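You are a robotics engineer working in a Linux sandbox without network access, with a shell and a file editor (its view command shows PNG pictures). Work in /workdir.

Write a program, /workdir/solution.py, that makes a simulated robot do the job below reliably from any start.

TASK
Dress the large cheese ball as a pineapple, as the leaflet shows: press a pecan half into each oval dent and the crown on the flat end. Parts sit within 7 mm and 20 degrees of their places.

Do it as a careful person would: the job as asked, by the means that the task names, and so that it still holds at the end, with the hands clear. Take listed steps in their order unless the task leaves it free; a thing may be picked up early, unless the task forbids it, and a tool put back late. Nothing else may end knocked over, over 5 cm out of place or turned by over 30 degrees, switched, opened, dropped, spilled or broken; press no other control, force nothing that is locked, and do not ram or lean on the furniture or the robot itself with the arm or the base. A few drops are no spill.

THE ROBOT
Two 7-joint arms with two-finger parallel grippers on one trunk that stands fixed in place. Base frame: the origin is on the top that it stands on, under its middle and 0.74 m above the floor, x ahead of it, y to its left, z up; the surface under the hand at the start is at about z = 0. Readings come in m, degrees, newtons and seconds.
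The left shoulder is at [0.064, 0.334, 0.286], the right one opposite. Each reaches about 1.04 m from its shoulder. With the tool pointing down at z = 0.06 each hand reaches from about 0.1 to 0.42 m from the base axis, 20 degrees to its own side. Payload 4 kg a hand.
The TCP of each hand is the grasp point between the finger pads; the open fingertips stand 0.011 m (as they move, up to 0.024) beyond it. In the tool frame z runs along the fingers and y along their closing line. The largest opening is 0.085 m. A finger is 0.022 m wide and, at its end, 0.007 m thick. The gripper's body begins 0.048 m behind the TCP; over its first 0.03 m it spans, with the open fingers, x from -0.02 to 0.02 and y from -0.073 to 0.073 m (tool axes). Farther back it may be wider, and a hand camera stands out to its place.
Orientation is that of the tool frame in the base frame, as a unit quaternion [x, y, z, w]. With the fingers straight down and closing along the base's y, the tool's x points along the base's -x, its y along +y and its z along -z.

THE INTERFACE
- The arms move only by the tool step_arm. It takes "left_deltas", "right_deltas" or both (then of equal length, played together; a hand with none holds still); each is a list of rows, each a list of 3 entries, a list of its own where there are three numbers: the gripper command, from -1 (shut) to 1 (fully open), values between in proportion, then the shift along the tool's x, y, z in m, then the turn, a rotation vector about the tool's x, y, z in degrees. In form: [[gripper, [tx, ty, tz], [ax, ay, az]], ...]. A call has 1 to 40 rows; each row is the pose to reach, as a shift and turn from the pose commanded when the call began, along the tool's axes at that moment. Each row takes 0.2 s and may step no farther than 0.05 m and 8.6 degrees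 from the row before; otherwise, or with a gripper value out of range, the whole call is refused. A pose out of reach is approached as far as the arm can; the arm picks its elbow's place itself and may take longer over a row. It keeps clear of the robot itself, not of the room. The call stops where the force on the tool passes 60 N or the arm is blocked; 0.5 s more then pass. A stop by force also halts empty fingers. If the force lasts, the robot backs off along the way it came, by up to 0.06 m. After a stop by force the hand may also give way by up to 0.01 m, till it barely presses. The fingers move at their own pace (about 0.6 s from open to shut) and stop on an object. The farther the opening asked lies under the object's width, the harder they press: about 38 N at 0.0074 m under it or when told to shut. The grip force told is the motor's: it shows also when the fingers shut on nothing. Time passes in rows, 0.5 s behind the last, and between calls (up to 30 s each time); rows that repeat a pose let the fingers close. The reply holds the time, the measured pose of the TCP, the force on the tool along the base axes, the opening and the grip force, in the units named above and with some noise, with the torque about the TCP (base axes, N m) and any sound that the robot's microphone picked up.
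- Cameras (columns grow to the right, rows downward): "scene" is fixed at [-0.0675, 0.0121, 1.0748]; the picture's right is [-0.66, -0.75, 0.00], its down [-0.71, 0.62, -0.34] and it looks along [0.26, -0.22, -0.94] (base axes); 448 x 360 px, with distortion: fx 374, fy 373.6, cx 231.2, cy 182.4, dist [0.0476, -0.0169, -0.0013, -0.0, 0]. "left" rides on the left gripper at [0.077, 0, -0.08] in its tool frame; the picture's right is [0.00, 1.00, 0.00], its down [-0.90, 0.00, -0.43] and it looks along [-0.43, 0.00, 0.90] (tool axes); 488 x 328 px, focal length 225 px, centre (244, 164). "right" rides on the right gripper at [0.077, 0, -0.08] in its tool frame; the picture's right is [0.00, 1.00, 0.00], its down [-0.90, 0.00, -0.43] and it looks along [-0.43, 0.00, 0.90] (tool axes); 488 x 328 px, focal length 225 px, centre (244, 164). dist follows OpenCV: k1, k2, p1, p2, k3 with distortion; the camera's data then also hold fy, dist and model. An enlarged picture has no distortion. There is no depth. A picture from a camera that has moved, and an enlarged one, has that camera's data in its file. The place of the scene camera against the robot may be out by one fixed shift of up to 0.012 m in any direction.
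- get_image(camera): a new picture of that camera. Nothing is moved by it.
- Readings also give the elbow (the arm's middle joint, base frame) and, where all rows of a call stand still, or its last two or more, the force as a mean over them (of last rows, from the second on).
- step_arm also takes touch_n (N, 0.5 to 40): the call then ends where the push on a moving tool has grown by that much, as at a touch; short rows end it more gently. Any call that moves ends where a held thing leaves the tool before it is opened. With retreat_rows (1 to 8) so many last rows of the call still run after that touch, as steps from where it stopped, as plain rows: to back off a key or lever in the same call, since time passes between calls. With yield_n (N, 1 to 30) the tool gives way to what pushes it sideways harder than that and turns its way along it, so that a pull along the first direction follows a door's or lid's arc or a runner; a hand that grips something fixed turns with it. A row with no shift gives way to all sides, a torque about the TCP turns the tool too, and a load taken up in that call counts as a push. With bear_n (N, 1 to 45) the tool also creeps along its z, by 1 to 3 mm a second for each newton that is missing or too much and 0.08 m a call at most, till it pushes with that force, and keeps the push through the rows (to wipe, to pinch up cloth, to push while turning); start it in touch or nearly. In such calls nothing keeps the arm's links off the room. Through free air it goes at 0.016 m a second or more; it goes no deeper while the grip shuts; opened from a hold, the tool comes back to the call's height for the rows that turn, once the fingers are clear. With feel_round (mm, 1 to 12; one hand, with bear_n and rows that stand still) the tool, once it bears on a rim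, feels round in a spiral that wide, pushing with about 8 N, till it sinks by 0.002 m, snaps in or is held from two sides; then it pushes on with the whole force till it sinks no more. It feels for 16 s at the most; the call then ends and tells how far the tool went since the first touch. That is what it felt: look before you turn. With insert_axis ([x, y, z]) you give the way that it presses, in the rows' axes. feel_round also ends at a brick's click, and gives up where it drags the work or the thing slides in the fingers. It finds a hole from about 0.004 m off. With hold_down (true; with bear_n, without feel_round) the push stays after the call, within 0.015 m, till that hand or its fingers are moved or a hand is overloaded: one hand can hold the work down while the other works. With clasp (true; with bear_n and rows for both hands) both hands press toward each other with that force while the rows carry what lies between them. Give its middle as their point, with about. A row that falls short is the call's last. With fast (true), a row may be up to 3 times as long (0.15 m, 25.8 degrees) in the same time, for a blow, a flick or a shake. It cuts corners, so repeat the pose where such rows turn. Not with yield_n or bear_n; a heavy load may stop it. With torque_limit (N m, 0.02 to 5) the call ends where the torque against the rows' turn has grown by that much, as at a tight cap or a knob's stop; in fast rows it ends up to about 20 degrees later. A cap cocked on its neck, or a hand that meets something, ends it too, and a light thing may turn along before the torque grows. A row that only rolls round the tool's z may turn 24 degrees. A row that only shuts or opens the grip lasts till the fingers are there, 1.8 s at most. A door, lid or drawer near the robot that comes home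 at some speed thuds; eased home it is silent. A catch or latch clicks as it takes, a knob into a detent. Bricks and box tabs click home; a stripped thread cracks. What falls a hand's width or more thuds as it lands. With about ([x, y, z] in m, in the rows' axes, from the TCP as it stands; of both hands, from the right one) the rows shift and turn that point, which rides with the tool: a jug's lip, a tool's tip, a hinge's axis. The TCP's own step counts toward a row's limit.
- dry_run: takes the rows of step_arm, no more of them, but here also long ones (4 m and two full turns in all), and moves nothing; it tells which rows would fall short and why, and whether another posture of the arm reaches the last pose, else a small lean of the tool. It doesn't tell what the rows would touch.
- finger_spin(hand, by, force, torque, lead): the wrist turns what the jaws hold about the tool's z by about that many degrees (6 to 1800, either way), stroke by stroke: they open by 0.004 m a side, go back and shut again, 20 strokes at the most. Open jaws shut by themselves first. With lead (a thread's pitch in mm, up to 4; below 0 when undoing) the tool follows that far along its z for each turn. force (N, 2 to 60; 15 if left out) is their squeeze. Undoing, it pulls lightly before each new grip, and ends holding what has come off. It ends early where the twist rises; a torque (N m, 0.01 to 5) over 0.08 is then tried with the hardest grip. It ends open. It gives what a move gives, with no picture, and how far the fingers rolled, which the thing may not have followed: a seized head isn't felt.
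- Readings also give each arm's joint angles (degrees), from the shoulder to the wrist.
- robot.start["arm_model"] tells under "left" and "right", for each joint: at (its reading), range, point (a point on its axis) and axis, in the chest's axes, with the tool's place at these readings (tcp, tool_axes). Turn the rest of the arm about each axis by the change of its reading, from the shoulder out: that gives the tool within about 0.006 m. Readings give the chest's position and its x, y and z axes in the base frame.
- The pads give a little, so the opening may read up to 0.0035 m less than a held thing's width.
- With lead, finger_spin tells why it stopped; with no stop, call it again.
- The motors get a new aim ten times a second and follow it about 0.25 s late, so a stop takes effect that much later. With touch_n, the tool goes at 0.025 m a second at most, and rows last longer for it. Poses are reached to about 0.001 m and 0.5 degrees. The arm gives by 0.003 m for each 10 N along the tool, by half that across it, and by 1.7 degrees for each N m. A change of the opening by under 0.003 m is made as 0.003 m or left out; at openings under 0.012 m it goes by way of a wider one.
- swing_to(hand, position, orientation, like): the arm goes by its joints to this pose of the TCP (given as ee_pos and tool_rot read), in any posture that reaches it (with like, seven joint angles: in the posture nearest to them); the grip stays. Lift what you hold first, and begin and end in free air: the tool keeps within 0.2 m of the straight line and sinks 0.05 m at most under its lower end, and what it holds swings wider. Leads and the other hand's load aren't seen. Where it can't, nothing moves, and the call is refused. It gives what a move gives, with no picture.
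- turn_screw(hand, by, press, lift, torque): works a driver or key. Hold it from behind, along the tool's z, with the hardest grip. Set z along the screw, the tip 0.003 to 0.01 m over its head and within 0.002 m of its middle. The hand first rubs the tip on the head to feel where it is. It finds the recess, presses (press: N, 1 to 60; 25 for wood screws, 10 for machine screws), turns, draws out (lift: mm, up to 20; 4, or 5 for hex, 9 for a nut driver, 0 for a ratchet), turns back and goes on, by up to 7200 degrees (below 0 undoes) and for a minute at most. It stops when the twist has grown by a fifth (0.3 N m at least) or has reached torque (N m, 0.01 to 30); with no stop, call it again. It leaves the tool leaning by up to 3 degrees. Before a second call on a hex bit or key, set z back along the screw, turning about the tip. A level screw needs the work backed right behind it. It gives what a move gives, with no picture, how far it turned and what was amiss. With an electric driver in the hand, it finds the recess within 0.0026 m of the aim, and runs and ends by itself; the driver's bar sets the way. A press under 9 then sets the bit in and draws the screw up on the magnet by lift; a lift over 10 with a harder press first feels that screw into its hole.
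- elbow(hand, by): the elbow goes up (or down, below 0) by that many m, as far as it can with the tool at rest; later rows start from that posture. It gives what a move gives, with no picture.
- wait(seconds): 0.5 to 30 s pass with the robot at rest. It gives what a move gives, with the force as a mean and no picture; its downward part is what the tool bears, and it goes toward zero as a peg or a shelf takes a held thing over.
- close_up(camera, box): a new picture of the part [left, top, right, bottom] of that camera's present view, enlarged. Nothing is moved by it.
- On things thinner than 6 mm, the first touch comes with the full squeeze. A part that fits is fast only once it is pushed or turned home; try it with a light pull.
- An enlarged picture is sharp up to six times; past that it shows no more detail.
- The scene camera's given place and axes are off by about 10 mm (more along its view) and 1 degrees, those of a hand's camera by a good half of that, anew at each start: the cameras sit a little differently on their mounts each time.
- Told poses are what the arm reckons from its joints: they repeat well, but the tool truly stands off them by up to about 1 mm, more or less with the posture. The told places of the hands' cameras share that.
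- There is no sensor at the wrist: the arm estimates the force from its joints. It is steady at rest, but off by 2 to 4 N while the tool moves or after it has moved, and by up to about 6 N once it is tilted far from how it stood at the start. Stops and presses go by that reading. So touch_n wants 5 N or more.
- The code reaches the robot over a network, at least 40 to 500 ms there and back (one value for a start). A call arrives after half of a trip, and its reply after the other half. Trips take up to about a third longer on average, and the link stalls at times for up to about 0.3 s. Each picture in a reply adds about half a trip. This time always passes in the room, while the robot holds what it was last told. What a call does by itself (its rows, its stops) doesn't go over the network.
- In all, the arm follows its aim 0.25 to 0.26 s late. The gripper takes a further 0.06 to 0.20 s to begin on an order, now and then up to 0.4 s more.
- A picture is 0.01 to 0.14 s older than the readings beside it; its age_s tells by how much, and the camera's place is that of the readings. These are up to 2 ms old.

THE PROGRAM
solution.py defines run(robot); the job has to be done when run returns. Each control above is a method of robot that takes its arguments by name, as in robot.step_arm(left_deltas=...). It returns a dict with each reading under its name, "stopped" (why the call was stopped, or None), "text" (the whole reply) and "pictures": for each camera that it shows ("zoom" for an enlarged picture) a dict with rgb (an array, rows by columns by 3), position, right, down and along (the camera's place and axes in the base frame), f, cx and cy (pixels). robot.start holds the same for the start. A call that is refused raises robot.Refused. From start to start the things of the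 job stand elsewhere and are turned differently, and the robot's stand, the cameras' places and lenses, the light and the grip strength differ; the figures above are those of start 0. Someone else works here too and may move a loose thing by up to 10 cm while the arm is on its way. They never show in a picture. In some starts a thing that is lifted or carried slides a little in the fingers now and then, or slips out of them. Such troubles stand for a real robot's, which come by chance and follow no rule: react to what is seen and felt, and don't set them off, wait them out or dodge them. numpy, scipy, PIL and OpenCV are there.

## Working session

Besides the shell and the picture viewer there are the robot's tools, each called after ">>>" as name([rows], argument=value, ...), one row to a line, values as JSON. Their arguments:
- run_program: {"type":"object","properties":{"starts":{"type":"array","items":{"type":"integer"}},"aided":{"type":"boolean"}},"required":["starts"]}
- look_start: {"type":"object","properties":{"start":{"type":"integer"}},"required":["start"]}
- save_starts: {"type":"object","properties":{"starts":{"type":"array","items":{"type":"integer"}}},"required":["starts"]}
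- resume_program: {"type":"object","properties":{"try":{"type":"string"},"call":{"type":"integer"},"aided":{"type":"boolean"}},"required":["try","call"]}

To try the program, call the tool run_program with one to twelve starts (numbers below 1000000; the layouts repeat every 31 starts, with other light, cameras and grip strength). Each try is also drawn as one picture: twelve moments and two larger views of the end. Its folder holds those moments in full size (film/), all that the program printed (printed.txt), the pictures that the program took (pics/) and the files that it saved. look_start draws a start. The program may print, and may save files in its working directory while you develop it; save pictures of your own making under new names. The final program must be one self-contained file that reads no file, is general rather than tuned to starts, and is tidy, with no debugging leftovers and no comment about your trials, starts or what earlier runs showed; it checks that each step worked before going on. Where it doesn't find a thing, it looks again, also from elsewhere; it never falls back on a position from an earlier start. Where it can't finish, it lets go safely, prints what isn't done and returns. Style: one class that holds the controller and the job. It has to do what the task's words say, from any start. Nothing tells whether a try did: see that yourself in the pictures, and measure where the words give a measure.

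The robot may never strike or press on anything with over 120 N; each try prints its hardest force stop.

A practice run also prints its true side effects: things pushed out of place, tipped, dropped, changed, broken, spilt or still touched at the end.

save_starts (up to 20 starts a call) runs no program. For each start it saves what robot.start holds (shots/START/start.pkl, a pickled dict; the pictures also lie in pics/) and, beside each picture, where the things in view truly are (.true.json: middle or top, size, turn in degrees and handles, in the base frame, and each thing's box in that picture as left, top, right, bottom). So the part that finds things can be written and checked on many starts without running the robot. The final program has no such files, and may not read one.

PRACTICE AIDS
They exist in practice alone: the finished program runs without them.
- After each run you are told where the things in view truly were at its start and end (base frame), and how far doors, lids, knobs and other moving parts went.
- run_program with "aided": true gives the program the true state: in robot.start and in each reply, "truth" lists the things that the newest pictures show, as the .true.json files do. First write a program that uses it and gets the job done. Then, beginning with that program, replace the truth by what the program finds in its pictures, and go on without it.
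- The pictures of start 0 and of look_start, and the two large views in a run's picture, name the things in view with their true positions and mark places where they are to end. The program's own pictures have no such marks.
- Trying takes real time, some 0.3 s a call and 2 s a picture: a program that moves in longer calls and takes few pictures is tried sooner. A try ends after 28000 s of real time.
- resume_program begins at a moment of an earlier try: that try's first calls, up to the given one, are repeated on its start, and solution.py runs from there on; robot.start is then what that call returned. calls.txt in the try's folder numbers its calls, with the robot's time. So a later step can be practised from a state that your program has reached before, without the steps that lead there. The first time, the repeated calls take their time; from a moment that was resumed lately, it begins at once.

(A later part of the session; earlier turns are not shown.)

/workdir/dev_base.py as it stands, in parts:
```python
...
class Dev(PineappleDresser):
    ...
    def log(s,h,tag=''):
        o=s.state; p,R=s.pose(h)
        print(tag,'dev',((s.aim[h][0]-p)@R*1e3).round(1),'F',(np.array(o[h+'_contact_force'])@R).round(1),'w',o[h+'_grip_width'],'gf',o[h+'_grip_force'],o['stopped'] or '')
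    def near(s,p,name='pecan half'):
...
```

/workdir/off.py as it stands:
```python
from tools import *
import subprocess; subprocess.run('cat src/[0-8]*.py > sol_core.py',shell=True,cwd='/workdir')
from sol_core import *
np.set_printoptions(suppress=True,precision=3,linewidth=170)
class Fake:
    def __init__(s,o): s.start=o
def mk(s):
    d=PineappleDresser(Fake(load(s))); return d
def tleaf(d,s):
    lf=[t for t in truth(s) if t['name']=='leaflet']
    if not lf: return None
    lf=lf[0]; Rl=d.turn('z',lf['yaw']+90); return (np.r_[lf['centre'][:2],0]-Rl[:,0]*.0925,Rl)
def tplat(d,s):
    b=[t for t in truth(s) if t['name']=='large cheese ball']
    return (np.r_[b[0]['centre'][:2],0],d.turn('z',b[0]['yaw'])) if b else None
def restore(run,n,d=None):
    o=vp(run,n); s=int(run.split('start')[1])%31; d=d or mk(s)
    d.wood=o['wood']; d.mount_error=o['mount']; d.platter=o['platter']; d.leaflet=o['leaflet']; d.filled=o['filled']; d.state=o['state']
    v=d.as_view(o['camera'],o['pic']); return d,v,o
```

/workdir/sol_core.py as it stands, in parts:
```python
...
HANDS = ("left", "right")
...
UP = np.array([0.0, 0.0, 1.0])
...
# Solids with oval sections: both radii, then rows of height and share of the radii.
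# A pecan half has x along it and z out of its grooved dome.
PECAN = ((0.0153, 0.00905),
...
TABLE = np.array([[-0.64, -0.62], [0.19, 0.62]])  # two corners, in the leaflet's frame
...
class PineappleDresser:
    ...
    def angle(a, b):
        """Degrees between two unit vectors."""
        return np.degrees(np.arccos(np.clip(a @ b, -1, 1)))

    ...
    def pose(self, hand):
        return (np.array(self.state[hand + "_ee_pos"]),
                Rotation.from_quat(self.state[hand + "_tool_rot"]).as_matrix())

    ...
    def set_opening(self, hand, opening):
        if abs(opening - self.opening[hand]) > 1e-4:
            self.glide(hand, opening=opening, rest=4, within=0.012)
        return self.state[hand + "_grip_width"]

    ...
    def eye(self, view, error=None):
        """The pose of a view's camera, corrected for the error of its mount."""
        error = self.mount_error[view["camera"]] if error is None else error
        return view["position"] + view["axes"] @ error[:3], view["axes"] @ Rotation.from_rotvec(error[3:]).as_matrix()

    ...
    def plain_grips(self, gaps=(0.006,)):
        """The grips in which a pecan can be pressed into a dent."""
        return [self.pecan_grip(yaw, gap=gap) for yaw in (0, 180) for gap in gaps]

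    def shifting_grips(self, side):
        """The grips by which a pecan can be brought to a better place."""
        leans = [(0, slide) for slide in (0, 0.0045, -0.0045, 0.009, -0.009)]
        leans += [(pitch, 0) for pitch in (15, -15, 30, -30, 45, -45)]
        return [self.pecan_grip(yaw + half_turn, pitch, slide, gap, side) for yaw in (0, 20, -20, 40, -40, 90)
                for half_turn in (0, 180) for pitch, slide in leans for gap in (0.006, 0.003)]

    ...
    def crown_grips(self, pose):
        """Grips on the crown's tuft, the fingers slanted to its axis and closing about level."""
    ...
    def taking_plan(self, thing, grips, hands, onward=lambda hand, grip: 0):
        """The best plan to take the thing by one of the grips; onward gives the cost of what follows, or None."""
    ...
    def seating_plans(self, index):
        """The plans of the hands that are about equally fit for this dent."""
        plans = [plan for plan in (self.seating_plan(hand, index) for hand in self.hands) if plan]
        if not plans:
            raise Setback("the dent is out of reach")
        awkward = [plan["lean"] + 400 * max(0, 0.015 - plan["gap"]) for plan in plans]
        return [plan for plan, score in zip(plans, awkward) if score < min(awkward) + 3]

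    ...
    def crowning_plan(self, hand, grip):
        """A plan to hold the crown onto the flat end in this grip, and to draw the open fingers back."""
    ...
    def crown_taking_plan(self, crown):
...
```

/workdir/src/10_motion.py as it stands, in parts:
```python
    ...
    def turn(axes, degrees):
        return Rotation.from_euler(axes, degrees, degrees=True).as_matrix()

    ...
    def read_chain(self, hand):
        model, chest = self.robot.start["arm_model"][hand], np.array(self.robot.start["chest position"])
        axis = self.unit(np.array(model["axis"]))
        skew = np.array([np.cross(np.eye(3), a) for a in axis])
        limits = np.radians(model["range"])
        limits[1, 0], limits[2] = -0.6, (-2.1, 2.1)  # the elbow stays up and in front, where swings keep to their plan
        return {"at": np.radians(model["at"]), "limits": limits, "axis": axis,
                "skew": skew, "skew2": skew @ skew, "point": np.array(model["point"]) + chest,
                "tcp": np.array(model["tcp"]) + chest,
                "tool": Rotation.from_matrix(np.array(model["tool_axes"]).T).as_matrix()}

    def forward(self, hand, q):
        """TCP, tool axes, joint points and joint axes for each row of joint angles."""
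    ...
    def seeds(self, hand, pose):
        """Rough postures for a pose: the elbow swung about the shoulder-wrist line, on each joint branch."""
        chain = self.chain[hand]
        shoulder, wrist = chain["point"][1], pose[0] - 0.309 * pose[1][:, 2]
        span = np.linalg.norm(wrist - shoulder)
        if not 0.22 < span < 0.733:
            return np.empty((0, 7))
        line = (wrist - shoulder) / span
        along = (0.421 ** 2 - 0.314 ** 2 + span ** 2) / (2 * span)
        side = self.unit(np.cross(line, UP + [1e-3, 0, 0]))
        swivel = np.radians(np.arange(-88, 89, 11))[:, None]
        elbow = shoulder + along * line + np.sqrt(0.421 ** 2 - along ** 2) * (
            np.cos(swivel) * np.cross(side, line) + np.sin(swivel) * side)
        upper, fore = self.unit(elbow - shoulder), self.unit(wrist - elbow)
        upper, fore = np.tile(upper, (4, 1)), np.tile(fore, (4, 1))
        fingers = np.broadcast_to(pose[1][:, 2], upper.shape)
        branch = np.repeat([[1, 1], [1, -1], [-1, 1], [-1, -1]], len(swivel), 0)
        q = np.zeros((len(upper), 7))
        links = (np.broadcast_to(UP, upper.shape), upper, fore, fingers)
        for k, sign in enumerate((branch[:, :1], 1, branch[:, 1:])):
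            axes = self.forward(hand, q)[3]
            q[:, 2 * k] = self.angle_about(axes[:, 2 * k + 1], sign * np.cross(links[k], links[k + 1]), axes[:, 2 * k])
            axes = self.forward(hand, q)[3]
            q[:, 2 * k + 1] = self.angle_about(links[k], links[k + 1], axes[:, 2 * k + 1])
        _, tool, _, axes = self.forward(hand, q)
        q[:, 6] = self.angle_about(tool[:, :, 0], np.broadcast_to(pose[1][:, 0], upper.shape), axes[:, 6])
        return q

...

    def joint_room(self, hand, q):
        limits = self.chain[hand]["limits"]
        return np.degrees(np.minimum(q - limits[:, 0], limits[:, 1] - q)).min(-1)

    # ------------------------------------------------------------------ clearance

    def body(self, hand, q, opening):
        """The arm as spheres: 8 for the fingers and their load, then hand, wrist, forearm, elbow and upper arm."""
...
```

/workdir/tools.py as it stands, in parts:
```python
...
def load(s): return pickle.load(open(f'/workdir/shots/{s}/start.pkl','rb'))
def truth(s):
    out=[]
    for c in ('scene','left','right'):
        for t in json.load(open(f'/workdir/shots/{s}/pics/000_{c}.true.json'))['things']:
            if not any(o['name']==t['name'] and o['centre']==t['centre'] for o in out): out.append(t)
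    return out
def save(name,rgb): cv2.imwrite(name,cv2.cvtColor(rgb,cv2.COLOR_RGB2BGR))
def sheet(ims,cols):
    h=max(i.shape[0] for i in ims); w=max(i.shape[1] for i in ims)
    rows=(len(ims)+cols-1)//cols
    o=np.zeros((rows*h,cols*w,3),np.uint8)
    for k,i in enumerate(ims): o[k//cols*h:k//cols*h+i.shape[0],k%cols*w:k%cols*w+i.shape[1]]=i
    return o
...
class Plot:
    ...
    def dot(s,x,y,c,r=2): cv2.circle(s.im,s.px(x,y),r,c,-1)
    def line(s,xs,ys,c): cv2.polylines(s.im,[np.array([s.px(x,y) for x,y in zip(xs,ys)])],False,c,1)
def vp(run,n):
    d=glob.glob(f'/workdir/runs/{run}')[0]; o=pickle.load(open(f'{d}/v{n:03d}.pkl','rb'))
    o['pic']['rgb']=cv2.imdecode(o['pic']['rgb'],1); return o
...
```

```bash
cd /workdir; cat > t.py <<'E'
from off import *
import re
for s in (0,1,2,7):
    d=mk(s); out=[]; last=None
    for f in sorted(glob.glob(f'runs/044_start{s}/v*.pkl'),key=lambda f:int(f.split('/v')[-1][:-4])):
        o=pickle.load(open(f,'rb')); h=o['camera']
        if h=='scene': continue
        d.state=o['state']; p,R=d.pose(h); w=d.state[h+'_grip_width']
        if d.state[h+'_grip_force']<5 or w<.011: last=None; continue
        T=[t for t in o['truth'] or [] if t['name']=='pecan half' and np.linalg.norm(t['centre']-p)<.035]
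        if not T: continue
        t=T[0]; loc=(t['centre']-p)@R*1e3
        cur=(round(loc[0]),round(loc[1]),round(loc[2]))
        if last is None or np.abs(np.subtract(cur,last)).max()>1: out.append('%s p%s(%d,%d,%d|w%.0f t%.0f)'%('\n' if last is None and len(out)%5==0 else '' if last is None else '->',f.split('/v')[-1][:-4],*cur,w*1e3,t['tilt']-d.angle(-R[:,2],UP)))
        last=cur
    print('start',s,' '.join(out[:70]))
E
python3 t.py; grep -E "in [0-9]+ False" runs/044_start0/printed.txt | head -8 | cut -c1-200
```

```text
start 0 
 p024(0,0,23|w15 t1)  p047(-2,0,23|w14 t0)  p062(0,-1,22|w15 t-0)  p074(-1,0,22|w15 t0)  p086(1,0,22|w15 t-0) 
 p097(0,0,23|w15 t0)  p109(0,0,22|w15 t1)  p120(-1,0,22|w15 t0)  p134(-1,0,22|w14 t0)  p149(0,0,22|w15 t0) 
 p169(1,0,22|w14 t0)  p193(1,1,24|w15 t0) -> p198(-1,-1,24|w15 t0)  p205(-2,0,22|w15 t-0)  p217(0,0,23|w15 t0) 
 p229(0,0,23|w14 t0)  p249(0,0,23|w15 t-0)  p269(-1,1,23|w15 t-0)  p346(1,0,22|w14 t-0)  p402(0,-1,22|w15 t-0) 
 p413(0,0,22|w15 t-0)  p429(-1,0,22|w14 t-0)  p454(0,0,22|w14 t1)  p465(0,0,23|w14 t-1)  p477(1,0,23|w14 t-1) 
 p493(0,1,22|w14 t1)  p510(2,0,22|w14 t-1) -> p511(0,0,22|w14 t-0)  p522(-1,0,23|w14 t1)  p538(-1,0,23|w14 t0) -> p541(0,-1,23|w14 t1)  p552(-1,-1,22|w14 t1)  p568(0,0,23|w14 t1)  p581(0,0,21|w15 t-1) -> p584(-1,0,22|w15 t-0) 
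 p593(0,0,22|w15 t0)  p603(0,-1,22|w15 t0)  p665(0,0,21|w14 t-0)  p825(0,-1,23|w14 t0)  p994(-1,0,22|w14 t0) 
 p1005(0,0,25|w14 t0)  p1091(1,1,22|w15 t0) -> p1096(0,-2,22|w15 t-0)  p1103(2,1,23|w15 t1) -> p1106(0,1,22|w15 t0) -> p1108(0,-2,23|w15 t-0)  p1114(-2,-1,22|w15 t0) -> p1119(-2,0,24|w15 t-1)  p1126(0,0,22|w15 t156) -> p1137(0,-1,25|w15 t158) -> p1140(-1,-2,26|w15 t158) -> p1141(-1,0,25|w15 t146)  p1872(-1,1,22|w14 t-0)  p1895(-1,-1,24|w14 t-0)  p1939(1,0,22|w14 t-0) -> p1942(0,-1,24|w14 t-0)  p1950(-1,1,23|w14 t-0)  p1962(-1,0,21|w14 t0)  p2373(0,0,23|w15 t0)  p2407(0,0,23|w14 t-1) 
 p2413(0,0,22|w15 t0)  p3391(2,0,23|w14 t0)  p3409(0,0,21|w14 t0)
start 1 
 p022(-1,0,22|w16 t0)  p029(0,-1,22|w15 t0) -> p032(0,1,22|w15 t0)  p040(-1,0,23|w16 t0) -> p045(1,0,22|w16 t0) 
 p052(0,0,23|w16 t0)  p067(-1,0,22|w16 t0) -> p068(1,0,23|w16 t-0)  p078(0,1,22|w16 t0)  p094(0,0,22|w16 t-0) 
 p110(0,-1,23|w16 t-0)  p118(0,1,22|w14 t-0)  p125(0,0,22|w15 t1)  p133(0,0,23|w16 t1)  p147(0,0,22|w16 t0) -> p150(0,0,23|w16 t0)  p158(-1,-1,23|w16 t-0)  p170(0,0,22|w16 t-0) -> p173(-1,0,22|w16 t-1)  p185(0,0,23|w16 t0) 
 p202(0,0,22|w16 t0)  p215(-1,0,22|w15 t0)  p227(0,-1,22|w15 t0)  p252(1,0,23|w16 t0)  p265(-1,0,22|w16 t-1) -> p266(1,0,23|w16 t-1)  p276(-1,0,22|w16 t0)  p287(-1,0,22|w16 t0)  p304(0,1,22|w15 t-0)  p321(0,0,23|w15 t-0) 
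 p334(1,0,22|w16 t-0)  p346(-1,1,22|w16 t1)  p358(0,0,23|w16 t-0) -> p361(0,-1,23|w16 t0)  p375(0,0,22|w16 t-0) 
 p387(0,-1,23|w16 t-0)  p398(0,0,22|w16 t-1)  p412(0,0,24|w16 t1)  p423(1,0,22|w16 t-0)  p432(0,0,23|w16 t-0) 
 p441(0,-1,23|w16 t-0)  p448(0,0,23|w16 t-1)  p454(0,0,23|w16 t0)  p488(0,0,21|w14 t-0)  p581(-1,0,23|w16 t0) 
 p596(0,0,23|w16 t0)  p615(-1,-1,23|w15 t1)  p627(0,0,24|w16 t-0)  p643(0,0,23|w15 t-0)  p663(0,-1,23|w16 t-0) 
 p671(1,0,23|w15 t-0)  p699(1,0,22|w15 t-0)  p709(0,0,22|w15 t-0)  p722(1,1,23|w15 t-0)  p734(2,0,23|w15 t-0) 
 p749(1,0,23|w15 t-0)  p787(-1,0,23|w15 t-3)  p801(1,0,23|w15 t3)  p813(1,0,22|w15 t0) -> p816(1,-1,21|w15 t0) 
 p824(0,0,22|w15 t0)  p846(0,0,23|w15 t0)  p861(0,0,23|w15 t0)  p872(0,0,23|w16 t-0)  p885(0,0,22|w16 t1) 
 p897(-1,0,22|w16 t-0)  p910(0,0,22|w16 t1)  p923(-1,0,22|w16 t-0)  p943(0,0,23|w16 t-0)  p959(-1,0,22|w16 t-1)
start 2 
 p030(-1,0,23|w16 t-1)  p038(1,0,22|w16 t-1)  p045(0,0,22|w16 t-0)  p056(-1,0,22|w16 t-0)  p063(0,0,22|w16 t-0) 
 p074(0,1,23|w16 t-1)  p086(1,0,22|w16 t-0)  p097(-1,0,22|w16 t-0)  p105(0,0,23|w16 t-1)  p116(0,0,22|w16 t-0) 
 p123(0,0,23|w16 t-1)  p131(0,-1,22|w16 t-0) -> p136(-1,-1,22|w16 t0)  p147(-1,0,22|w16 t0)  p173(0,0,23|w16 t0) 
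 p185(0,0,22|w16 t0)  p204(0,0,23|w16 t1)  p217(-1,1,22|w16 t0)  p230(-1,0,22|w16 t0)  p243(-1,0,23|w16 t0) -> p244(1,-1,22|w16 t0)  p256(1,1,22|w16 t0) -> p259(0,-1,23|w16 t-0)  p276(-1,0,23|w16 t-0)  p289(0,1,23|w16 t-0) 
 p302(0,0,22|w16 t-0)  p319(0,0,22|w16 t-0)  p341(7,0,22|w29 t13)  p349(-1,0,22|w16 t-0)  p364(0,0,22|w16 t-1)
start 7 
 p019(1,0,22|w16 t-0)  p035(0,0,22|w16 t-0)  p046(0,0,23|w16 t0)  p053(1,0,22|w16 t-0)  p064(0,0,23|w16 t-1) 
 p071(0,0,22|w16 t-0)  p092(-1,0,22|w16 t-0) -> p097(-1,0,21|w16 t0)  p105(0,0,22|w16 t-0)  p115(-1,0,21|w16 t0) -> p118(-1,0,22|w16 t1)  p120(0,0,21|w16 t-0)  p134(0,1,23|w16 t-0)  p145(0,0,23|w16 t-0)  p157(0,0,23|w16 t-0) 
 p168(0,0,23|w16 t0)  p179(-2,0,23|w16 t-0)  p190(-1,1,23|w16 t0) -> p193(-1,1,23|w16 t-0)  p216(-2,0,24|w16 t134) 
 p227(-1,-1,23|w16 t134)  p243(-1,0,22|w16 t-0) -> p248(0,-1,23|w16 t0)  p254(0,0,22|w16 t-0)  p265(-1,0,22|w16 t0) 
 p277(-1,1,24|w16 t-0)  p288(1,1,22|w16 t-1)  p294(0,0,22|w16 t0)  p305(0,0,22|w16 t-0)  p312(1,0,22|w16 t-1) 
 p325(-1,0,23|w16 t0) -> p331(0,0,24|w16 t1)  p364(0,0,22|w16 t-1)  p376(1,0,22|w16 t0)  p385(-1,0,22|w16 t-1) 
 p396(0,0,22|w16 t-0)  p412(0,0,22|w16 t0)  p423(0,0,23|w16 t0)  p439(0,0,23|w16 t-1)  p528(0,0,22|w16 t-1) 
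 p553(1,1,23|w16 t0)  p565(-1,0,22|w16 t1)  p576(0,0,23|w16 t-1)  p587(0,1,21|w16 t-0)  p599(1,0,22|w16 t-0) 
 p610(0,0,22|w16 t-0)  p622(1,-1,22|w16 t-0) -> p623(1,1,23|w16 t-0)  p633(0,-1,23|w16 t-0)  p652(0,0,22|w16 t-0) 
 p663(0,0,23|w16 t-0) -> p672(-1,-1,22|w16 t0)  p674(-1,0,23|w16 t0) -> p679(-2,-1,22|w16 t0) -> p685(-1,1,22|w16 t-0) 
 p723(-1,0,22|w16 t0)  p728(0,1,22|w16 t0)  p741(-1,0,21|w16 t0)  p750(-1,0,22|w16 t0)  p758(0,0,22|w16 t0) 
 p761(-1,0,22|w16 t-0)  p771(-2,0,22|w16 t0)  p775(-1,0,22|w16 t-0)  p786(-1,0,22|w16 t0)  p794(-1,-1,22|w16 t0) 
 p797(0,0,22|w16 t-0)  p800(-1,0,22|w16 t0)  p804(-1,0,22|w16 t0)  p812(-1,0,22|w16 t-0)  p818(-2,0,22|w16 t-0)
[3351 c2040 p666]    in 10 False  TRUE err [ 1. 46. -6.] yaw 10 tilt 122
[4258 c2537 p826]    in 12 False  TRUE err [-24. -24.  -5.] yaw -1 tilt -16
[5665 c3169 p1012]    in 7 False  TRUE err [-44.   2.  -4.] yaw -3 tilt -3
[14769 c7557 p2414]    in 9 False  TRUE err [ 20. -25.  -4.] yaw -1 tilt 14
[21547 c10677 p3392]    in 12 False  TRUE err [-24. -25.  -6.] yaw -1 tilt -16
[21651 c10741 p3410]    in 12 False  TRUE err [-3. 30.  2.] yaw 5 tilt 44
```

```bash
cd /workdir; ls shots | wc -l; cat > t.py <<'E'
from off import *
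Ls=pickle.load(open('v/L.pkl','rb'))
P=Plot((-.3,.9),(-1,.8),720,1080); P2=[]
for s in range(31):
    d=mk(s); T=truth(s); d.leaflet,d.platter=Ls[s]
    cr=[t for t in T if t['name']=='pineapple crown']; pe=[t for t in T if t['name']=='pecan half']
    print(s,[(c['centre'],c['tilt']) for c in cr],len(pe),sorted(t['tilt'] for t in pe if t['tilt']>3), 'far %.2f'%max(np.linalg.norm(np.array(t['centre'])-d.platter[0]) for t in pe))
    for t in pe: P.dot(*t['centre'][:2],(160,80,0),2); P2.append(((t['centre']-d.leaflet[0])@d.leaflet[1])[:2])
    for t in cr: P.dot(*t['centre'][:2],(0,170,0),4)
    P.dot(*d.platter[0][:2],(0,0,255),4)
P2=np.array(P2); print(P2.min(0),P2.max(0),np.percentile(P2,[2,98],axis=0))
Q=Plot((-.8,.4),(-.9,.9),720,1080)
for p in P2: Q.dot(*p,(160,80,0),2)
Q.line(TABLE[[0,1,1,0,0],0],TABLE[[0,0,1,1,0],1],(0,0,0))
save('v/a.png',np.hstack([P.im,Q.im]))
E
python3 t.py
```

```text
31
0 [([0.498, -0.497, 0.05], 0)] 12 [40] far 0.47
1 [([0.473, -0.508, 0.05], 0)] 13 [] far 0.50
2 [([0.616, -0.377, 0.05], 0)] 8 [180] far 0.31
3 [([0.498, -0.555, 0.05], 0)] 12 [21, 39] far 0.48
4 [([0.682, -0.275, 0.05], 0)] 14 [30] far 0.48
5 [([0.265, -0.459, 0.05], 0)] 14 [19] far 0.44
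6 [([0.567, -0.478, 0.05], 0)] 14 [] far 0.46
7 [([0.446, -0.564, 0.05], 0)] 14 [31] far 0.49
8 [([0.383, -0.475, 0.05], 0)] 12 [41] far 0.52
9 [([0.391, -0.575, 0.05], 0)] 14 [35] far 0.47
10 [([0.617, -0.234, 0.05], 0)] 13 [39] far 0.45
11 [([0.591, -0.397, 0.05], 0)] 14 [21] far 0.52
12 [([0.577, -0.489, 0.05], 0)] 14 [22, 39] far 0.50
13 [([0.679, -0.164, 0.05], 0)] 14 [] far 0.51
14 [([0.551, -0.449, 0.05], 0)] 12 [21] far 0.51
15 [([0.472, -0.522, 0.05], 0)] 14 [28, 32, 56] far 0.42
16 [([0.633, -0.491, 0.05], 0)] 13 [23] far 0.47
17 [([0.388, -0.436, 0.05], 0)] 14 [] far 0.47
18 [([0.529, -0.545, 0.05], 0)] 14 [32, 34] far 0.47
19 [([0.576, -0.536, 0.05], 0)] 12 [] far 0.47
20 [([0.422, -0.402, 0.05], 0)] 14 [19, 180] far 0.50
21 [([0.579, -0.482, 0.05], 0)] 12 [20] far 0.48
22 [([0.469, -0.548, 0.05], 0)] 14 [] far 0.49
23 [([0.46, -0.526, 0.05], 0)] 13 [19] far 0.54
24 [([0.498, -0.545, 0.05], 0)] 14 [19, 47] far 0.51
25 [([0.531, -0.436, 0.05], 0)] 13 [] far 0.47
26 [([0.615, -0.425, 0.05], 0)] 14 [] far 0.47
27 [([0.496, -0.509, 0.05], 0)] 11 [32, 180] far 0.47
28 [([0.428, -0.353, 0.05], 0)] 14 [21, 44] far 0.51
29 [([0.398, -0.488, 0.05], 0)] 11 [20, 45] far 0.48
30 [([0.59, -0.543, 0.05], 0)] 14 [22, 39] far 0.45
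[-0.455 -0.617] [0.13  0.522] [[-0.421 -0.499]
 [ 0.048  0.485]]
```

View /workdir/v/a.png

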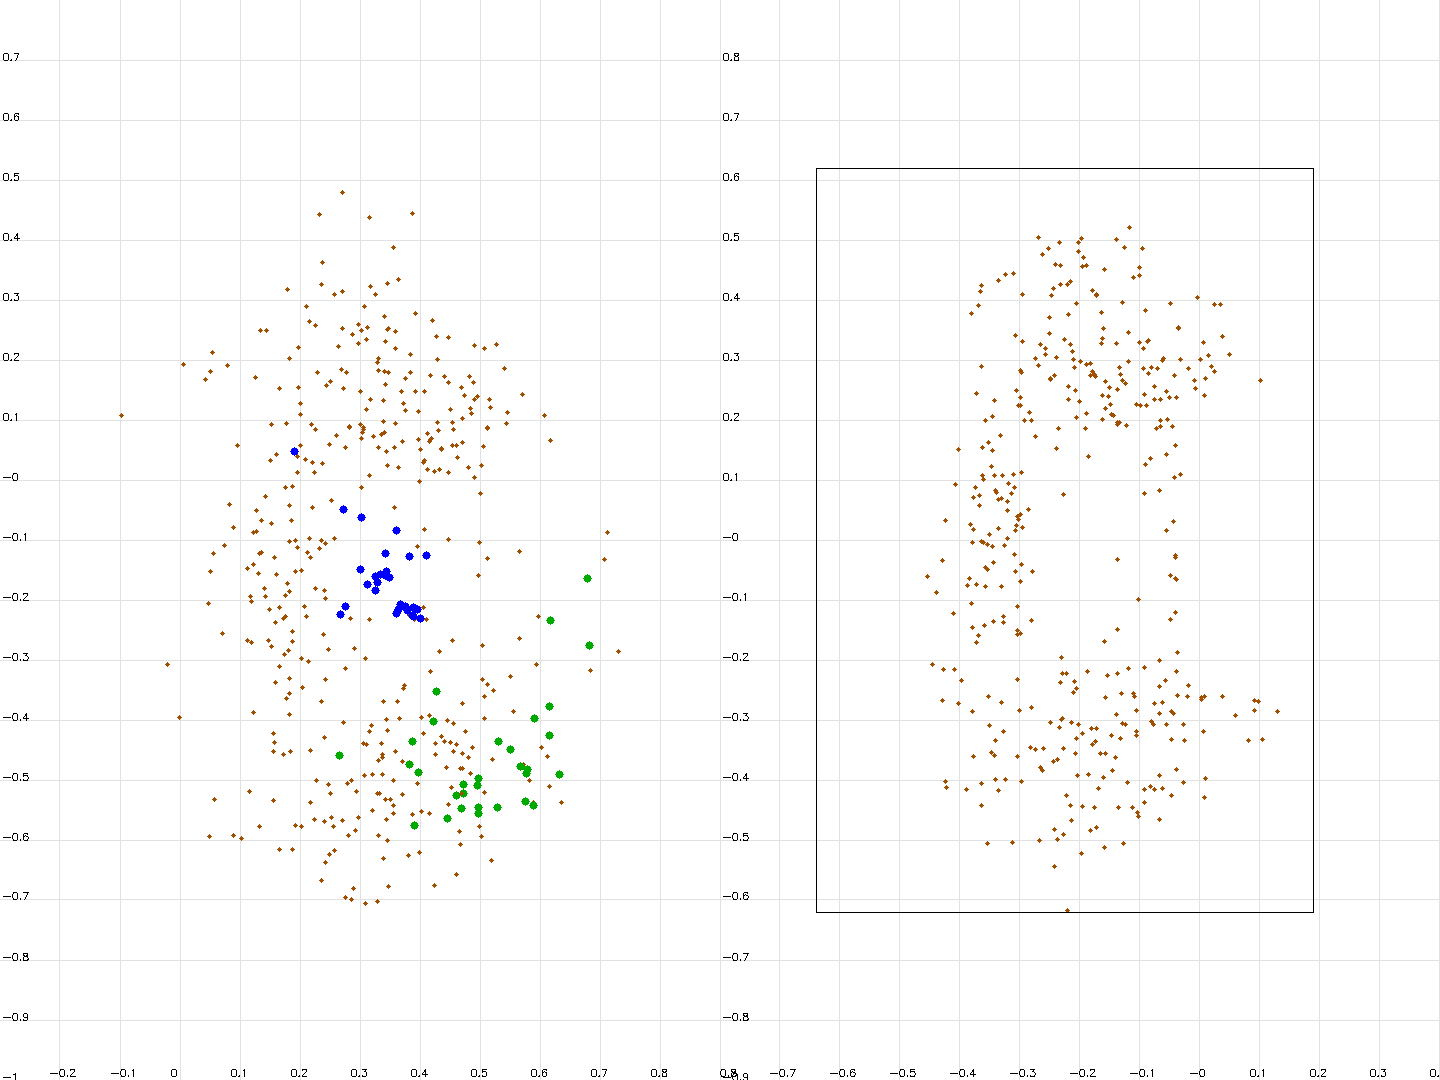

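```bash
cd /workdir; for s in 0 1 2 7; do echo "=== $s"; grep -n -B4 -A2 -E "blocked|passed its limit|fell short|met something" runs/044_start$s/printed.txt | cut -c1-260 | head -90; done
```

```text
=== 0
968-[3608 c2199 p720] look_further False 5
969-[3608 c2199 p720] inspect pecan [0.46  0.2   0.008] hints 5
970-[3622 c2208 p724]    -> [0.4598 0.2005 0.0062] yaw 90 tilt 12 flat False mis 0.61 [0.125 0.141 0.106] true ([0.46, 0.2, 0.005], -90.0, 0)
971-[3622 c2208 p724] take left cost 0.9 gap 0.0030 w 0.0181 tilt 12 clear 0.061 
972:Setback: the left hand did not arrive: stopped in row 10 (left hand): the arm was blocked (hand on something outside); the commanded pose is now the measured one.
973:recover dev [0. 0. 0.] F [0.5 1.4 0.6] w 0.0241 gf 0.1 stopped in row 10 (left hand): the arm was blocked (hand on something outside); the commanded pose is now the measured one
974:Setback: the left hand did not arrive: stopped in row 2 (left hand): the arm was blocked (hand on something outside); the commanded pose is now the measured one.
975:recover dev [0. 0. 0.] F [-0.2  1.1 -0.1] w 0.0241 gf 0.0 stopped in row 2 (left hand): the arm was blocked (hand on something outside); the commanded pose is now the measured one
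976-[3633 c2214 p725] === dent 11
977-[3633 c2214 p725] look_further False 5
--
2402-[11037 c5750 p1833] look_further False 4
2403-[11037 c5750 p1833] inspect pecan [ 0.073 -0.162  0.008] hints 4
2404-[11043 c5755 p1836]    -> [ 0.0702 -0.1621  0.0044] yaw -2 tilt 43 flat False mis 0.24 [0.173 0.167] true ([0.071, -0.16, 0.005], -2.0, 0)
2405-[11043 c5755 p1836] take left cost 4.5 gap 0.0060 w 0.0306 tilt 3 clear 0.033 
2406:Setback: the fingers met something.
2407-recover dev [0. 0. 0.] F [1.7 0.9 0.6] w 0.0428 gf 0.0 
2408-[11061 c5764 p1837] === dent 2
=== 1
713-[3062 c1782 p504] === dent 0
714-[3062 c1782 p504] inspect pecan [ 0.377 -0.141  0.055] hints 12
715-[3072 c1789 p508]    -> [ 0.3766 -0.1403  0.0589] yaw -91 tilt 28 flat False mis 0.21 [0.109 0.161 0.161] true ([0.376, -0.14, 0.059], 90.0, 8)
716-[3072 c1789 p508] take left cost 1.8 gap 0.0060 w 0.0181 tilt 28 clear 0.055 
717:Setback: the fingers met something.
718-recover dev [0. 0. 0.] F [ 1.1  0.3 -5.7] w 0.03 gf 0.1 stopped in row 2 (left hand): the force on the tool changed by as much as was asked; the commanded pose now lies on the row's line, as far along as the tool got
719-[3087 c1798 p510] === dent 0
--
775-[3398 c1972 p551] === dent 1
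776-[3398 c1972 p551] inspect pecan [ 0.376 -0.139  0.055] hints 11
777-[3409 c1979 p555]    -> [ 0.3764 -0.1405  0.0579] yaw 88 tilt 39 flat False mis 0.27 [0.152 0.17  0.167] true ([0.376, -0.14, 0.059], 89.0, 8)
778-[3409 c1979 p555] take right cost 1.5 gap 0.0060 w 0.0306 tilt 39 clear 0.039 
779:Setback: the fingers met something.
780-recover dev [0. 0. 0.] F [-5.   0.7 -6.9] w 0.0437 gf 0.6 
781-[3423 c1988 p557] === dent 1
--
788-[3461 c2009 p562] === dent 1
789-[3461 c2009 p562] inspect pecan [ 0.06  -0.64   0.006] hints 12
790-[3476 c2017 p566]    -> [ 0.0604 -0.6406  0.0043] yaw -48 tilt 0 flat False mis 0.48 [0.117 0.064 0.13 ] true ([0.061, -0.641, 0.004], -47.0, 2)
791-[3476 c2017 p566] take right cost 0.0 gap 0.0060 w 0.0181 tilt 0 clear 0.060 
792:Setback: the right hand did not arrive: stopped in row 1 (right hand): the arm was blocked (upper arm on something outside); the commanded pose is now the measured one.
793:recover dev [0. 0. 0.] F [-2.4  1.6 -1.1] w 0.0304 gf 0.1 stopped in row 1 (right hand): the arm was blocked (upper arm on something outside); the commanded pose is now the measured one
794-[3488 c2021 p567] === dent 1
795-[3488 c2021 p567] inspect pecan [ 0.5   -0.68   0.006] hints 12
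--
945-[4172 c2399 p675] === dent 5
946-[4172 c2399 p675] inspect pecan [ 0.06  -0.2    0.006] hints 6
947-[4187 c2408 p679]    -> [ 0.0621 -0.2003  0.0045] yaw 44 tilt 42 flat False mis 0.32 [0.142 0.133 0.175] true ([0.061, -0.199, 0.005], -136.0, 0)
948-[4187 c2408 p679] take left cost 4.5 gap 0.0060 w 0.0306 tilt 3 clear 0.023 
949:Setback: the left hand did not arrive: it fell short.
950-recover dev [0. 0. 0.] F [-0.8  2.8 -0.5] w 0.0424 gf 0.0 
951-[4205 c2414 p680] === dent 5
=== 2
=== 7
125-[582 c324 p96] fit [127, 59] 0.4 [  0.3483  -0.1615 -92.134 ] ([0.349, -0.163, 0.029], -92.0, 0)
126-Setback: the platter was not where it had been.
127-recover dev [ 0.  -0.  -0.1] F [ 0.6 -1.8 -1. ] w 0.0157 gf 21.2 
128-[582 c324 p96] put_down
129:Setback: the right hand did not arrive: it fell short.
130-recover dev [0. 0. 0.] F [-0.1 -0.5 -6.5] w 0.0157 gf 20.6 
131-[592 c328 p96] put_down
132:Setback: the right hand did not arrive: it fell short.
133-recover dev [0. 0. 0.] F [-0.9 -1.9 -5. ] w 0.0157 gf 21.0 
134-[594 c330 p96] put_down
135:Setback: the right hand did not arrive: it fell short.
136-[597 c332 p96] === dent 2
137-[597 c332 p96] inspect pecan [ 0.502 -0.362  0.008] hints 9
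138-Setback: its shape is not seen clearly.
139-recover dev [ 0.8 -0.3  0.2] F [3.4 1.5 1.4] w 0.0157 gf 20.5 
140-[616 c342 p100] put_down
141:Setback: the right hand did not arrive: it fell short.
142-recover dev [0. 0. 0.] F [ 0.1  1.8 -3.4] w 0.0157 gf 21.2 
143-[627 c347 p100] put_down
144:Setback: the right hand did not arrive: it fell short.
145-recover dev [0. 0. 0.] F [ 0.1  1.8 -4.5] w 0.0157 gf 20.9 
146-[630 c349 p100] put_down
147:Setback: the right hand did not arrive: it fell short.
148-[633 c351 p100] === dent 2
149-[633 c351 p100] inspect pecan [ 0.12  -0.088  0.008] hints 9
--
3156-[15938 c7642 p2226] look_further True 1
3157-[15948 c7646 p2227] look_further True 1
3158-[15948 c7646 p2227] park right
3159-  SWING DEVIATES call 7649 left from [ 111.3  -21.1  -19.7  132.    20.4   66.9 -132.6] like [  42.7   -1.6   -9.4  133.5   28.4   -5.2 -163.5] got [  50.2   -5.     5.2  133.4   13.7   -6.2 -148.5] [ 0.3343 -0.0466  0.3085]
3160:the left hand did not arrive: stopped (left hand): the force on the tool passed its limit at 74 N (the readings are from after the stop); the commanded pose is now the measured one
3161-[15960 c7649 p2227] park left
3162-[15970 c7653 p2228] look_further True 1
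```

```bash
cd /workdir; cat > t.py <<'E'
from off import *
for run,ns in (('044_start0',(721,724,725)),('044_start1',(566,567,679,680)),('044_start7',(96,97,100))):
  for n in ns:
    o=vp(run,n); st=o['state']; print(run,n,o['camera'],st['left_joint angles'],st['left_ee_pos'],st['right_joint angles'],st['right_ee_pos'],[ (t['centre'],t['tilt']) for t in o['truth'] if 'crown' in t['name']])
ims=[vp(r,n)['pic']['rgb'] for r,n in (('044_start0',721),('044_start0',725),('044_start1',563),('044_start1',567))]
save('v/a.png',sheet(ims,2))
E
python3 t.py; sed -n 125,150p runs/044_start7/printed.txt | cut -c1-200 | grep -A1 " at "; ls runs/044_start7/film
```

```text
044_start0 721 left [-26.4, 37.7, -59.9, 119.1, -136.4, -37.6, 59.5] [0.4295, 0.1843, 0.1173] [-13.7, -9.0, 53.0, 102.4, 7.5, 82.9, 80.4] [0.134, -0.6055, 0.3553] [([0.498, -0.497, 0.05], 0)]
044_start0 724 left [62.7, 47.5, -0.1, 112.8, -121.1, -54.3, -26.8] [0.4134, 0.1125, 0.0604] [-13.7, -9.0, 53.0, 102.4, 7.4, 83.0, 80.4] [0.1341, -0.6054, 0.3553] [([0.498, -0.497, 0.05], 0)]
044_start0 725 left [3.9, 28.8, -24.5, 121.7, -139.2, -26.7, 29.2] [0.4479, 0.2004, 0.0922] [-13.7, -8.9, 53.0, 102.4, 7.4, 83.0, 80.4] [0.1341, -0.6054, 0.3553] [([0.498, -0.497, 0.05], 0)]
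044_start1 566 right [44.2, -21.0, 65.2, 102.5, -160.8, -86.9, -116.7] [0.2616, 0.532, 0.3558] [-87.4, 32.1, 42.3, 123.6, -49.1, 64.7, -16.1] [0.0458, -0.64, 0.1168] [([0.473, -0.508, 0.05], 0)]
044_start1 567 right [44.2, -21.0, 65.2, 102.5, -160.8, -86.9, -116.7] [0.2616, 0.532, 0.3558] [-89.4, 22.0, 0.8, 128.9, -0.5, 29.0, 42.9] [0.0608, -0.641, 0.0919] [([0.473, -0.508, 0.05], 0)]
044_start1 679 left [46.4, 68.2, -64.4, 69.1, -151.7, -79.7, 138.3] [0.0952, -0.1842, 0.1112] [13.0, -20.5, 65.0, 102.6, -161.5, -86.4, -115.8] [0.133, -0.6059, 0.3554] [([0.473, -0.508, 0.05], 0)]
044_start1 680 left [72.2, 46.2, -31.0, 86.9, -150.2, -53.1, -67.1] [0.0671, -0.2046, 0.0903] [13.0, -20.4, 65.0, 102.6, -161.5, -86.4, -115.7] [0.1331, -0.6058, 0.3554] [([0.473, -0.508, 0.05], 0)]
044_start7 96 right [-155.7, 21.8, -106.6, 99.6, -159.3, -87.2, -28.0] [0.1367, 0.6037, 0.3558] [22.2, 27.1, -56.3, 122.7, -123.7, -67.1, -142.6] [0.328, -0.1157, 0.1767] [([0.446, -0.564, 0.05], 0)]
044_start7 97 right [-155.7, 21.8, -106.6, 99.6, -159.2, -87.2, -28.0] [0.1366, 0.6038, 0.3558] [-7.9, 36.6, -18.3, 96.8, -151.0, -52.7, -56.9] [0.5359, -0.3602, 0.1166] [([0.446, -0.564, 0.05], 0)]
044_start7 100 right [-155.6, 21.8, -106.6, 99.6, -159.2, -87.2, -28.0] [0.1367, 0.6037, 0.3558] [-30.4, 48.6, -48.1, 87.0, -151.9, -68.6, 68.8] [0.5211, -0.3295, 0.1222] [([0.446, -0.564, 0.05], 0)]
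00_0s.png
01_265s.png
02_786s.png
03_1823s.png
04_3055s.png
05_4167s.png
06_6292s.png
07_8138s.png
08_9997s.png
09_12285s.png
10_14333s.png
11_16809s.png
```

View /workdir/v/a.png

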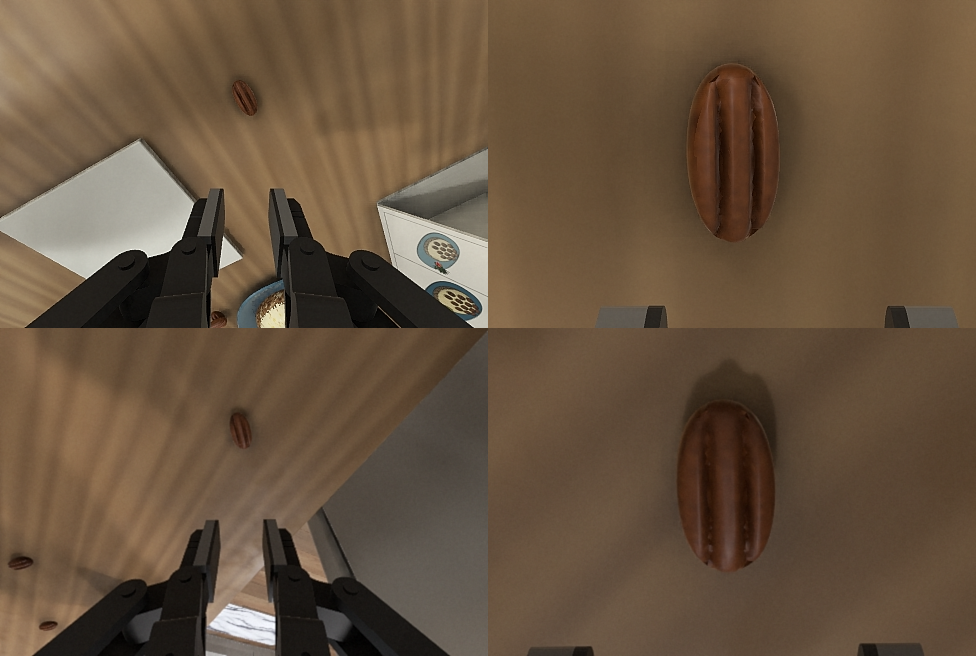

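```bash
cd /workdir; cp -r src src_044; python3 - <<'E'
import re
p='src/10_motion.py'; s=open(p).read()
s=s.replace('''        limits[1, 0], limits[2] = -0.6, (-2.1, 2.1)  # the elbow stays up and in front, where swings keep to their plan
''','''        limits[1, 0], limits[2] = -0.6, (-2.1, 2.1)  # the elbow stays up and in front, where swings keep to their plan
        limits[5, 0] = 0  # the wrist bends one way only, since a swing may not pass its straight position
''')
s=s.replace('''        upper, fore = np.tile(upper, (4, 1)), np.tile(fore, (4, 1))
        fingers = np.broadcast_to(pose[1][:, 2], upper.shape)
        branch = np.repeat([[1, 1], [1, -1], [-1, 1], [-1, -1]], len(swivel), 0)
''','''        upper, fore = np.tile(upper, (2, 1)), np.tile(fore, (2, 1))
        fingers = np.broadcast_to(pose[1][:, 2], upper.shape)
''')
s=s.replace('''enumerate((branch[:, :1], 1, branch[:, 1:])):''','''enumerate((np.repeat([[1], [-1]], len(swivel), 0), 1, 1)):''')
s=s.replace('''the elbow swung about the shoulder-wrist line, on each joint branch."""''','''the elbow swung about the shoulder-wrist line, the shoulder bent either way."""''')
s=s.replace('''    def joint_room(self, hand, q):
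        limits = self.chain[hand]["limits"]
        return np.degrees(np.minimum(q - limits[:, 0], limits[:, 1] - q)).min(-1)
''','''    def joint_room(self, hand, q):
        """Degrees to the nearest joint limit or, roughly, to a singular posture."""
        limits, (tcp, _, points, axes) = self.chain[hand]["limits"], self.forward(hand, q)
        jac = np.concatenate([np.cross(axes, tcp[:, None] - points), 0.3 * axes], 2)
        weakest = np.sqrt(np.abs(np.linalg.eigvalsh(jac.transpose(0, 2, 1) @ jac)[:, 0]))
        return np.minimum(np.degrees(np.minimum(q - limits[:, 0], limits[:, 1] - q)).min(-1), 400 * (weakest - 0.035))
''')
open(p,'w').write(s)
E
cat > reach.py <<'E'
from off import *
import sys,time
Ls=pickle.load(open('v/L.pkl','rb'))
for s in map(int,sys.argv[1:]):
    d=mk(s); T=truth(s); d.leaflet,d.platter=Ls[s]; t0=time.time()
    cr=[t for t in T if t['name']=='pineapple crown'][0]; d.crown=(np.r_[cr['centre'][:2],.06],np.eye(3))
    o=[]
    for i in range(14):
        try: pl=d.seating_plans(i); o.append(''.join(p['hand'][0] for p in pl)+(str(pl[0]['lean']) if pl[0]['lean'] else '')+('!%d'%(1e3*pl[0]['gap']) if pl[0]['gap']<.012 else ''))
        except Setback: o.append('XXX')
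    pe=[]
    for t in T:
        if t['name']!='pecan half': continue
        th={'pose':(np.array(t['centre']),d.turn('z',t['yaw']))}
        hs=''.join(h[0] for h in HANDS if d.taking_plan(th,d.plain_grips(),[h]))
        if not hs: hs='(s)' if d.taking_plan(th,d.shifting_grips(np.eye(3)),HANDS) else 'XXX%s'%t['centre']
        pe.append(hs)
    c=d.crown_taking_plan({'pose':d.crown})
    if not c:
        c2=[(h,g['slant']) for h in HANDS for g in d.crown_grips(d.crown) if g['rest'][1][1,0]==0 or 1][:0]
        ok=sorted({(h[0],sl) for h in HANDS for sl in (0,15,30,45,60,75,90) for r in (0,180) if d.crowning_plan(h,{'slant':sl,'roll':r})})
    print(s,' '.join(o),'|',' '.join(pe),'|',(c['hand'],c['grip']['slant']) if c else ('shift',ok),'%.0fs'%(time.time()-t0),flush=True)
E
(python3 reach.py $(seq 0 2 30) > v/r0.txt & sleep 1; python3 reach.py $(seq 1 2 30) > v/r1.txt; wait); cat v/r0.txt v/r1.txt | sort -n
```

```text
0 lr lr r lr lr l r l lr lr r l r l | lr r lr l lr r lr r lr lr lr r | ('right', 30) 2s
1 lr lr r lr lr lr r l lr lr r l lr4 l | l r lr r l r lr l lr lr r lr r | ('right', 30) 2s
2 lr lr lr lr lr lr r lr lr lr r4 l lr8 lr | r lr lr (s) lr r lr lr | ('right', 30) 3s
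3 lr lr l lr lr l lr l lr lr r l lr l4 | l r (s) (s) (s) lr (s) lr lr r lr lr | ('right', 30) 3s
4 lr lr lr lr lr l lr l lr l lr l8 lr l4 | lr (s) (s) r lr r r r r r r l lr lr | ('right', 30) 4s
5 lr r lr r lr r lr lr4!8 lr r4 lr r8 lr r | lr l l lr l r lr lr (s) lr lr (s) l lr | ('left', 45) 4s
6 lr lr r lr lr lr r l lr lr r l r l | lr (s) lr r l r lr lr lr r lr r lr (s) | ('right', 30) 3s
7 lr lr lr lr lr lr lr l lr lr r4 l lr4 lr | lr r r (s) lr l l r lr r r (s) r r | ('right', 30) 3s
8 lr lr lr lr lr lr lr l lr lr lr l lr l | lr r lr lr (s) l r l r l r l | ('right', 30) 2s
9 lr lr l lr lr l lr l lr lr r l lr4 l4 | l (s) l r lr (s) r (s) l r lr l lr (s) | ('right', 30) 3s
10 lr lr lr r lr lr lr lr lr lr lr8 l4 lr8!8 l | (s) l r lr r l r (s) r r r lr (s) | ('right', 30) 4s
11 lr lr lr lr lr lr lr l lr lr r4 l lr4 lr | l l lr r lr r l r (s) (s) lr r lr r | ('right', 30) 3s
12 lr lr r lr lr lr r l lr lr r l r8 lr | r r lr r lr l lr (s) lr l r r lr r | ('right', 15) 2s
13 lr lr l lr r lr r lr r lr r lr r lr | lr r lr r lr r lr r r r l r r r | ('shift', [('l', 60), ('l', 75), ('l', 90), ('r', 75), ('r', 90)]) 2s
14 lr lr r lr lr lr r l lr lr r4 l r4 l | l l lr r lr r lr r lr lr lr r | ('right', 30) 2s
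15 lr lr lr lr lr lr lr l lr lr r l lr r | r (s) lr r lr r lr (s) lr (s) r r lr r | ('right', 30) 3s
16 lr lr r lr lr lr r l lr lr r l r l | lr (s) lr (s) lr lr r lr (s) l r lr r | ('right', 30) 3s
17 lr lr lr lr lr lr lr l lr lr r l lr lr | l r lr (s) (s) r lr r lr r lr l r r | ('right', 30) 3s
18 lr lr r lr lr lr r l lr lr r l r l | lr r lr r r (s) l r lr r lr r lr (s) | ('right', 30) 3s
19 lr lr r lr lr lr r l lr lr r l lr4 l | lr lr r lr r l (s) l (s) lr l r | ('right', 30) 3s
20 lr lr lr lr lr lr lr l lr lr r l lr lr | lr r r r r l l r lr (s) r l lr r | ('right', 30) 2s
21 lr lr lr lr lr lr lr l lr lr r8 l lr12 lr | l r r r (s) lr r l r (s) l r | ('right', 30) 3s
22 lr lr r lr lr lr r l lr lr r l r4 l | l r lr r lr r lr r l r l r lr l | ('right', 30) 2s
23 lr lr lr lr lr l lr l lr lr r l lr l | lr (s) (s) lr r r (s) lr l l lr lr r | ('right', 30) 3s
24 lr lr r lr lr lr r l lr lr r l r8 l | lr r (s) r r r lr r lr r lr (s) lr l | ('right', 30) 3s
25 lr lr l lr lr lr lr l lr lr r l lr l | lr lr r lr r l r r r lr r (s) r | ('right', 30) 2s
26 lr lr lr l lr l lr lr r!10 l r lr4 r l4 | lr r lr r lr r lr r (s) r lr lr lr r | ('right', 30) 3s
27 lr lr r lr lr lr r l lr lr r4 l r8 l | l l lr lr lr lr r lr r lr l | ('right', 30) 2s
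28 lr lr lr lr4 l lr lr lr l r l lr l4 r | l r r l r r lr lr lr (s) r l lr r | ('left', 30) 3s
29 lr lr l lr lr l lr l lr lr r l lr l4 | (s) r lr lr r lr lr r lr lr r | ('right', 30) 3s
30 lr lr r lr lr lr r l lr lr r l lr4 l | l r lr r lr r lr l lr r lr r lr l | ('right', 30) 2s
```

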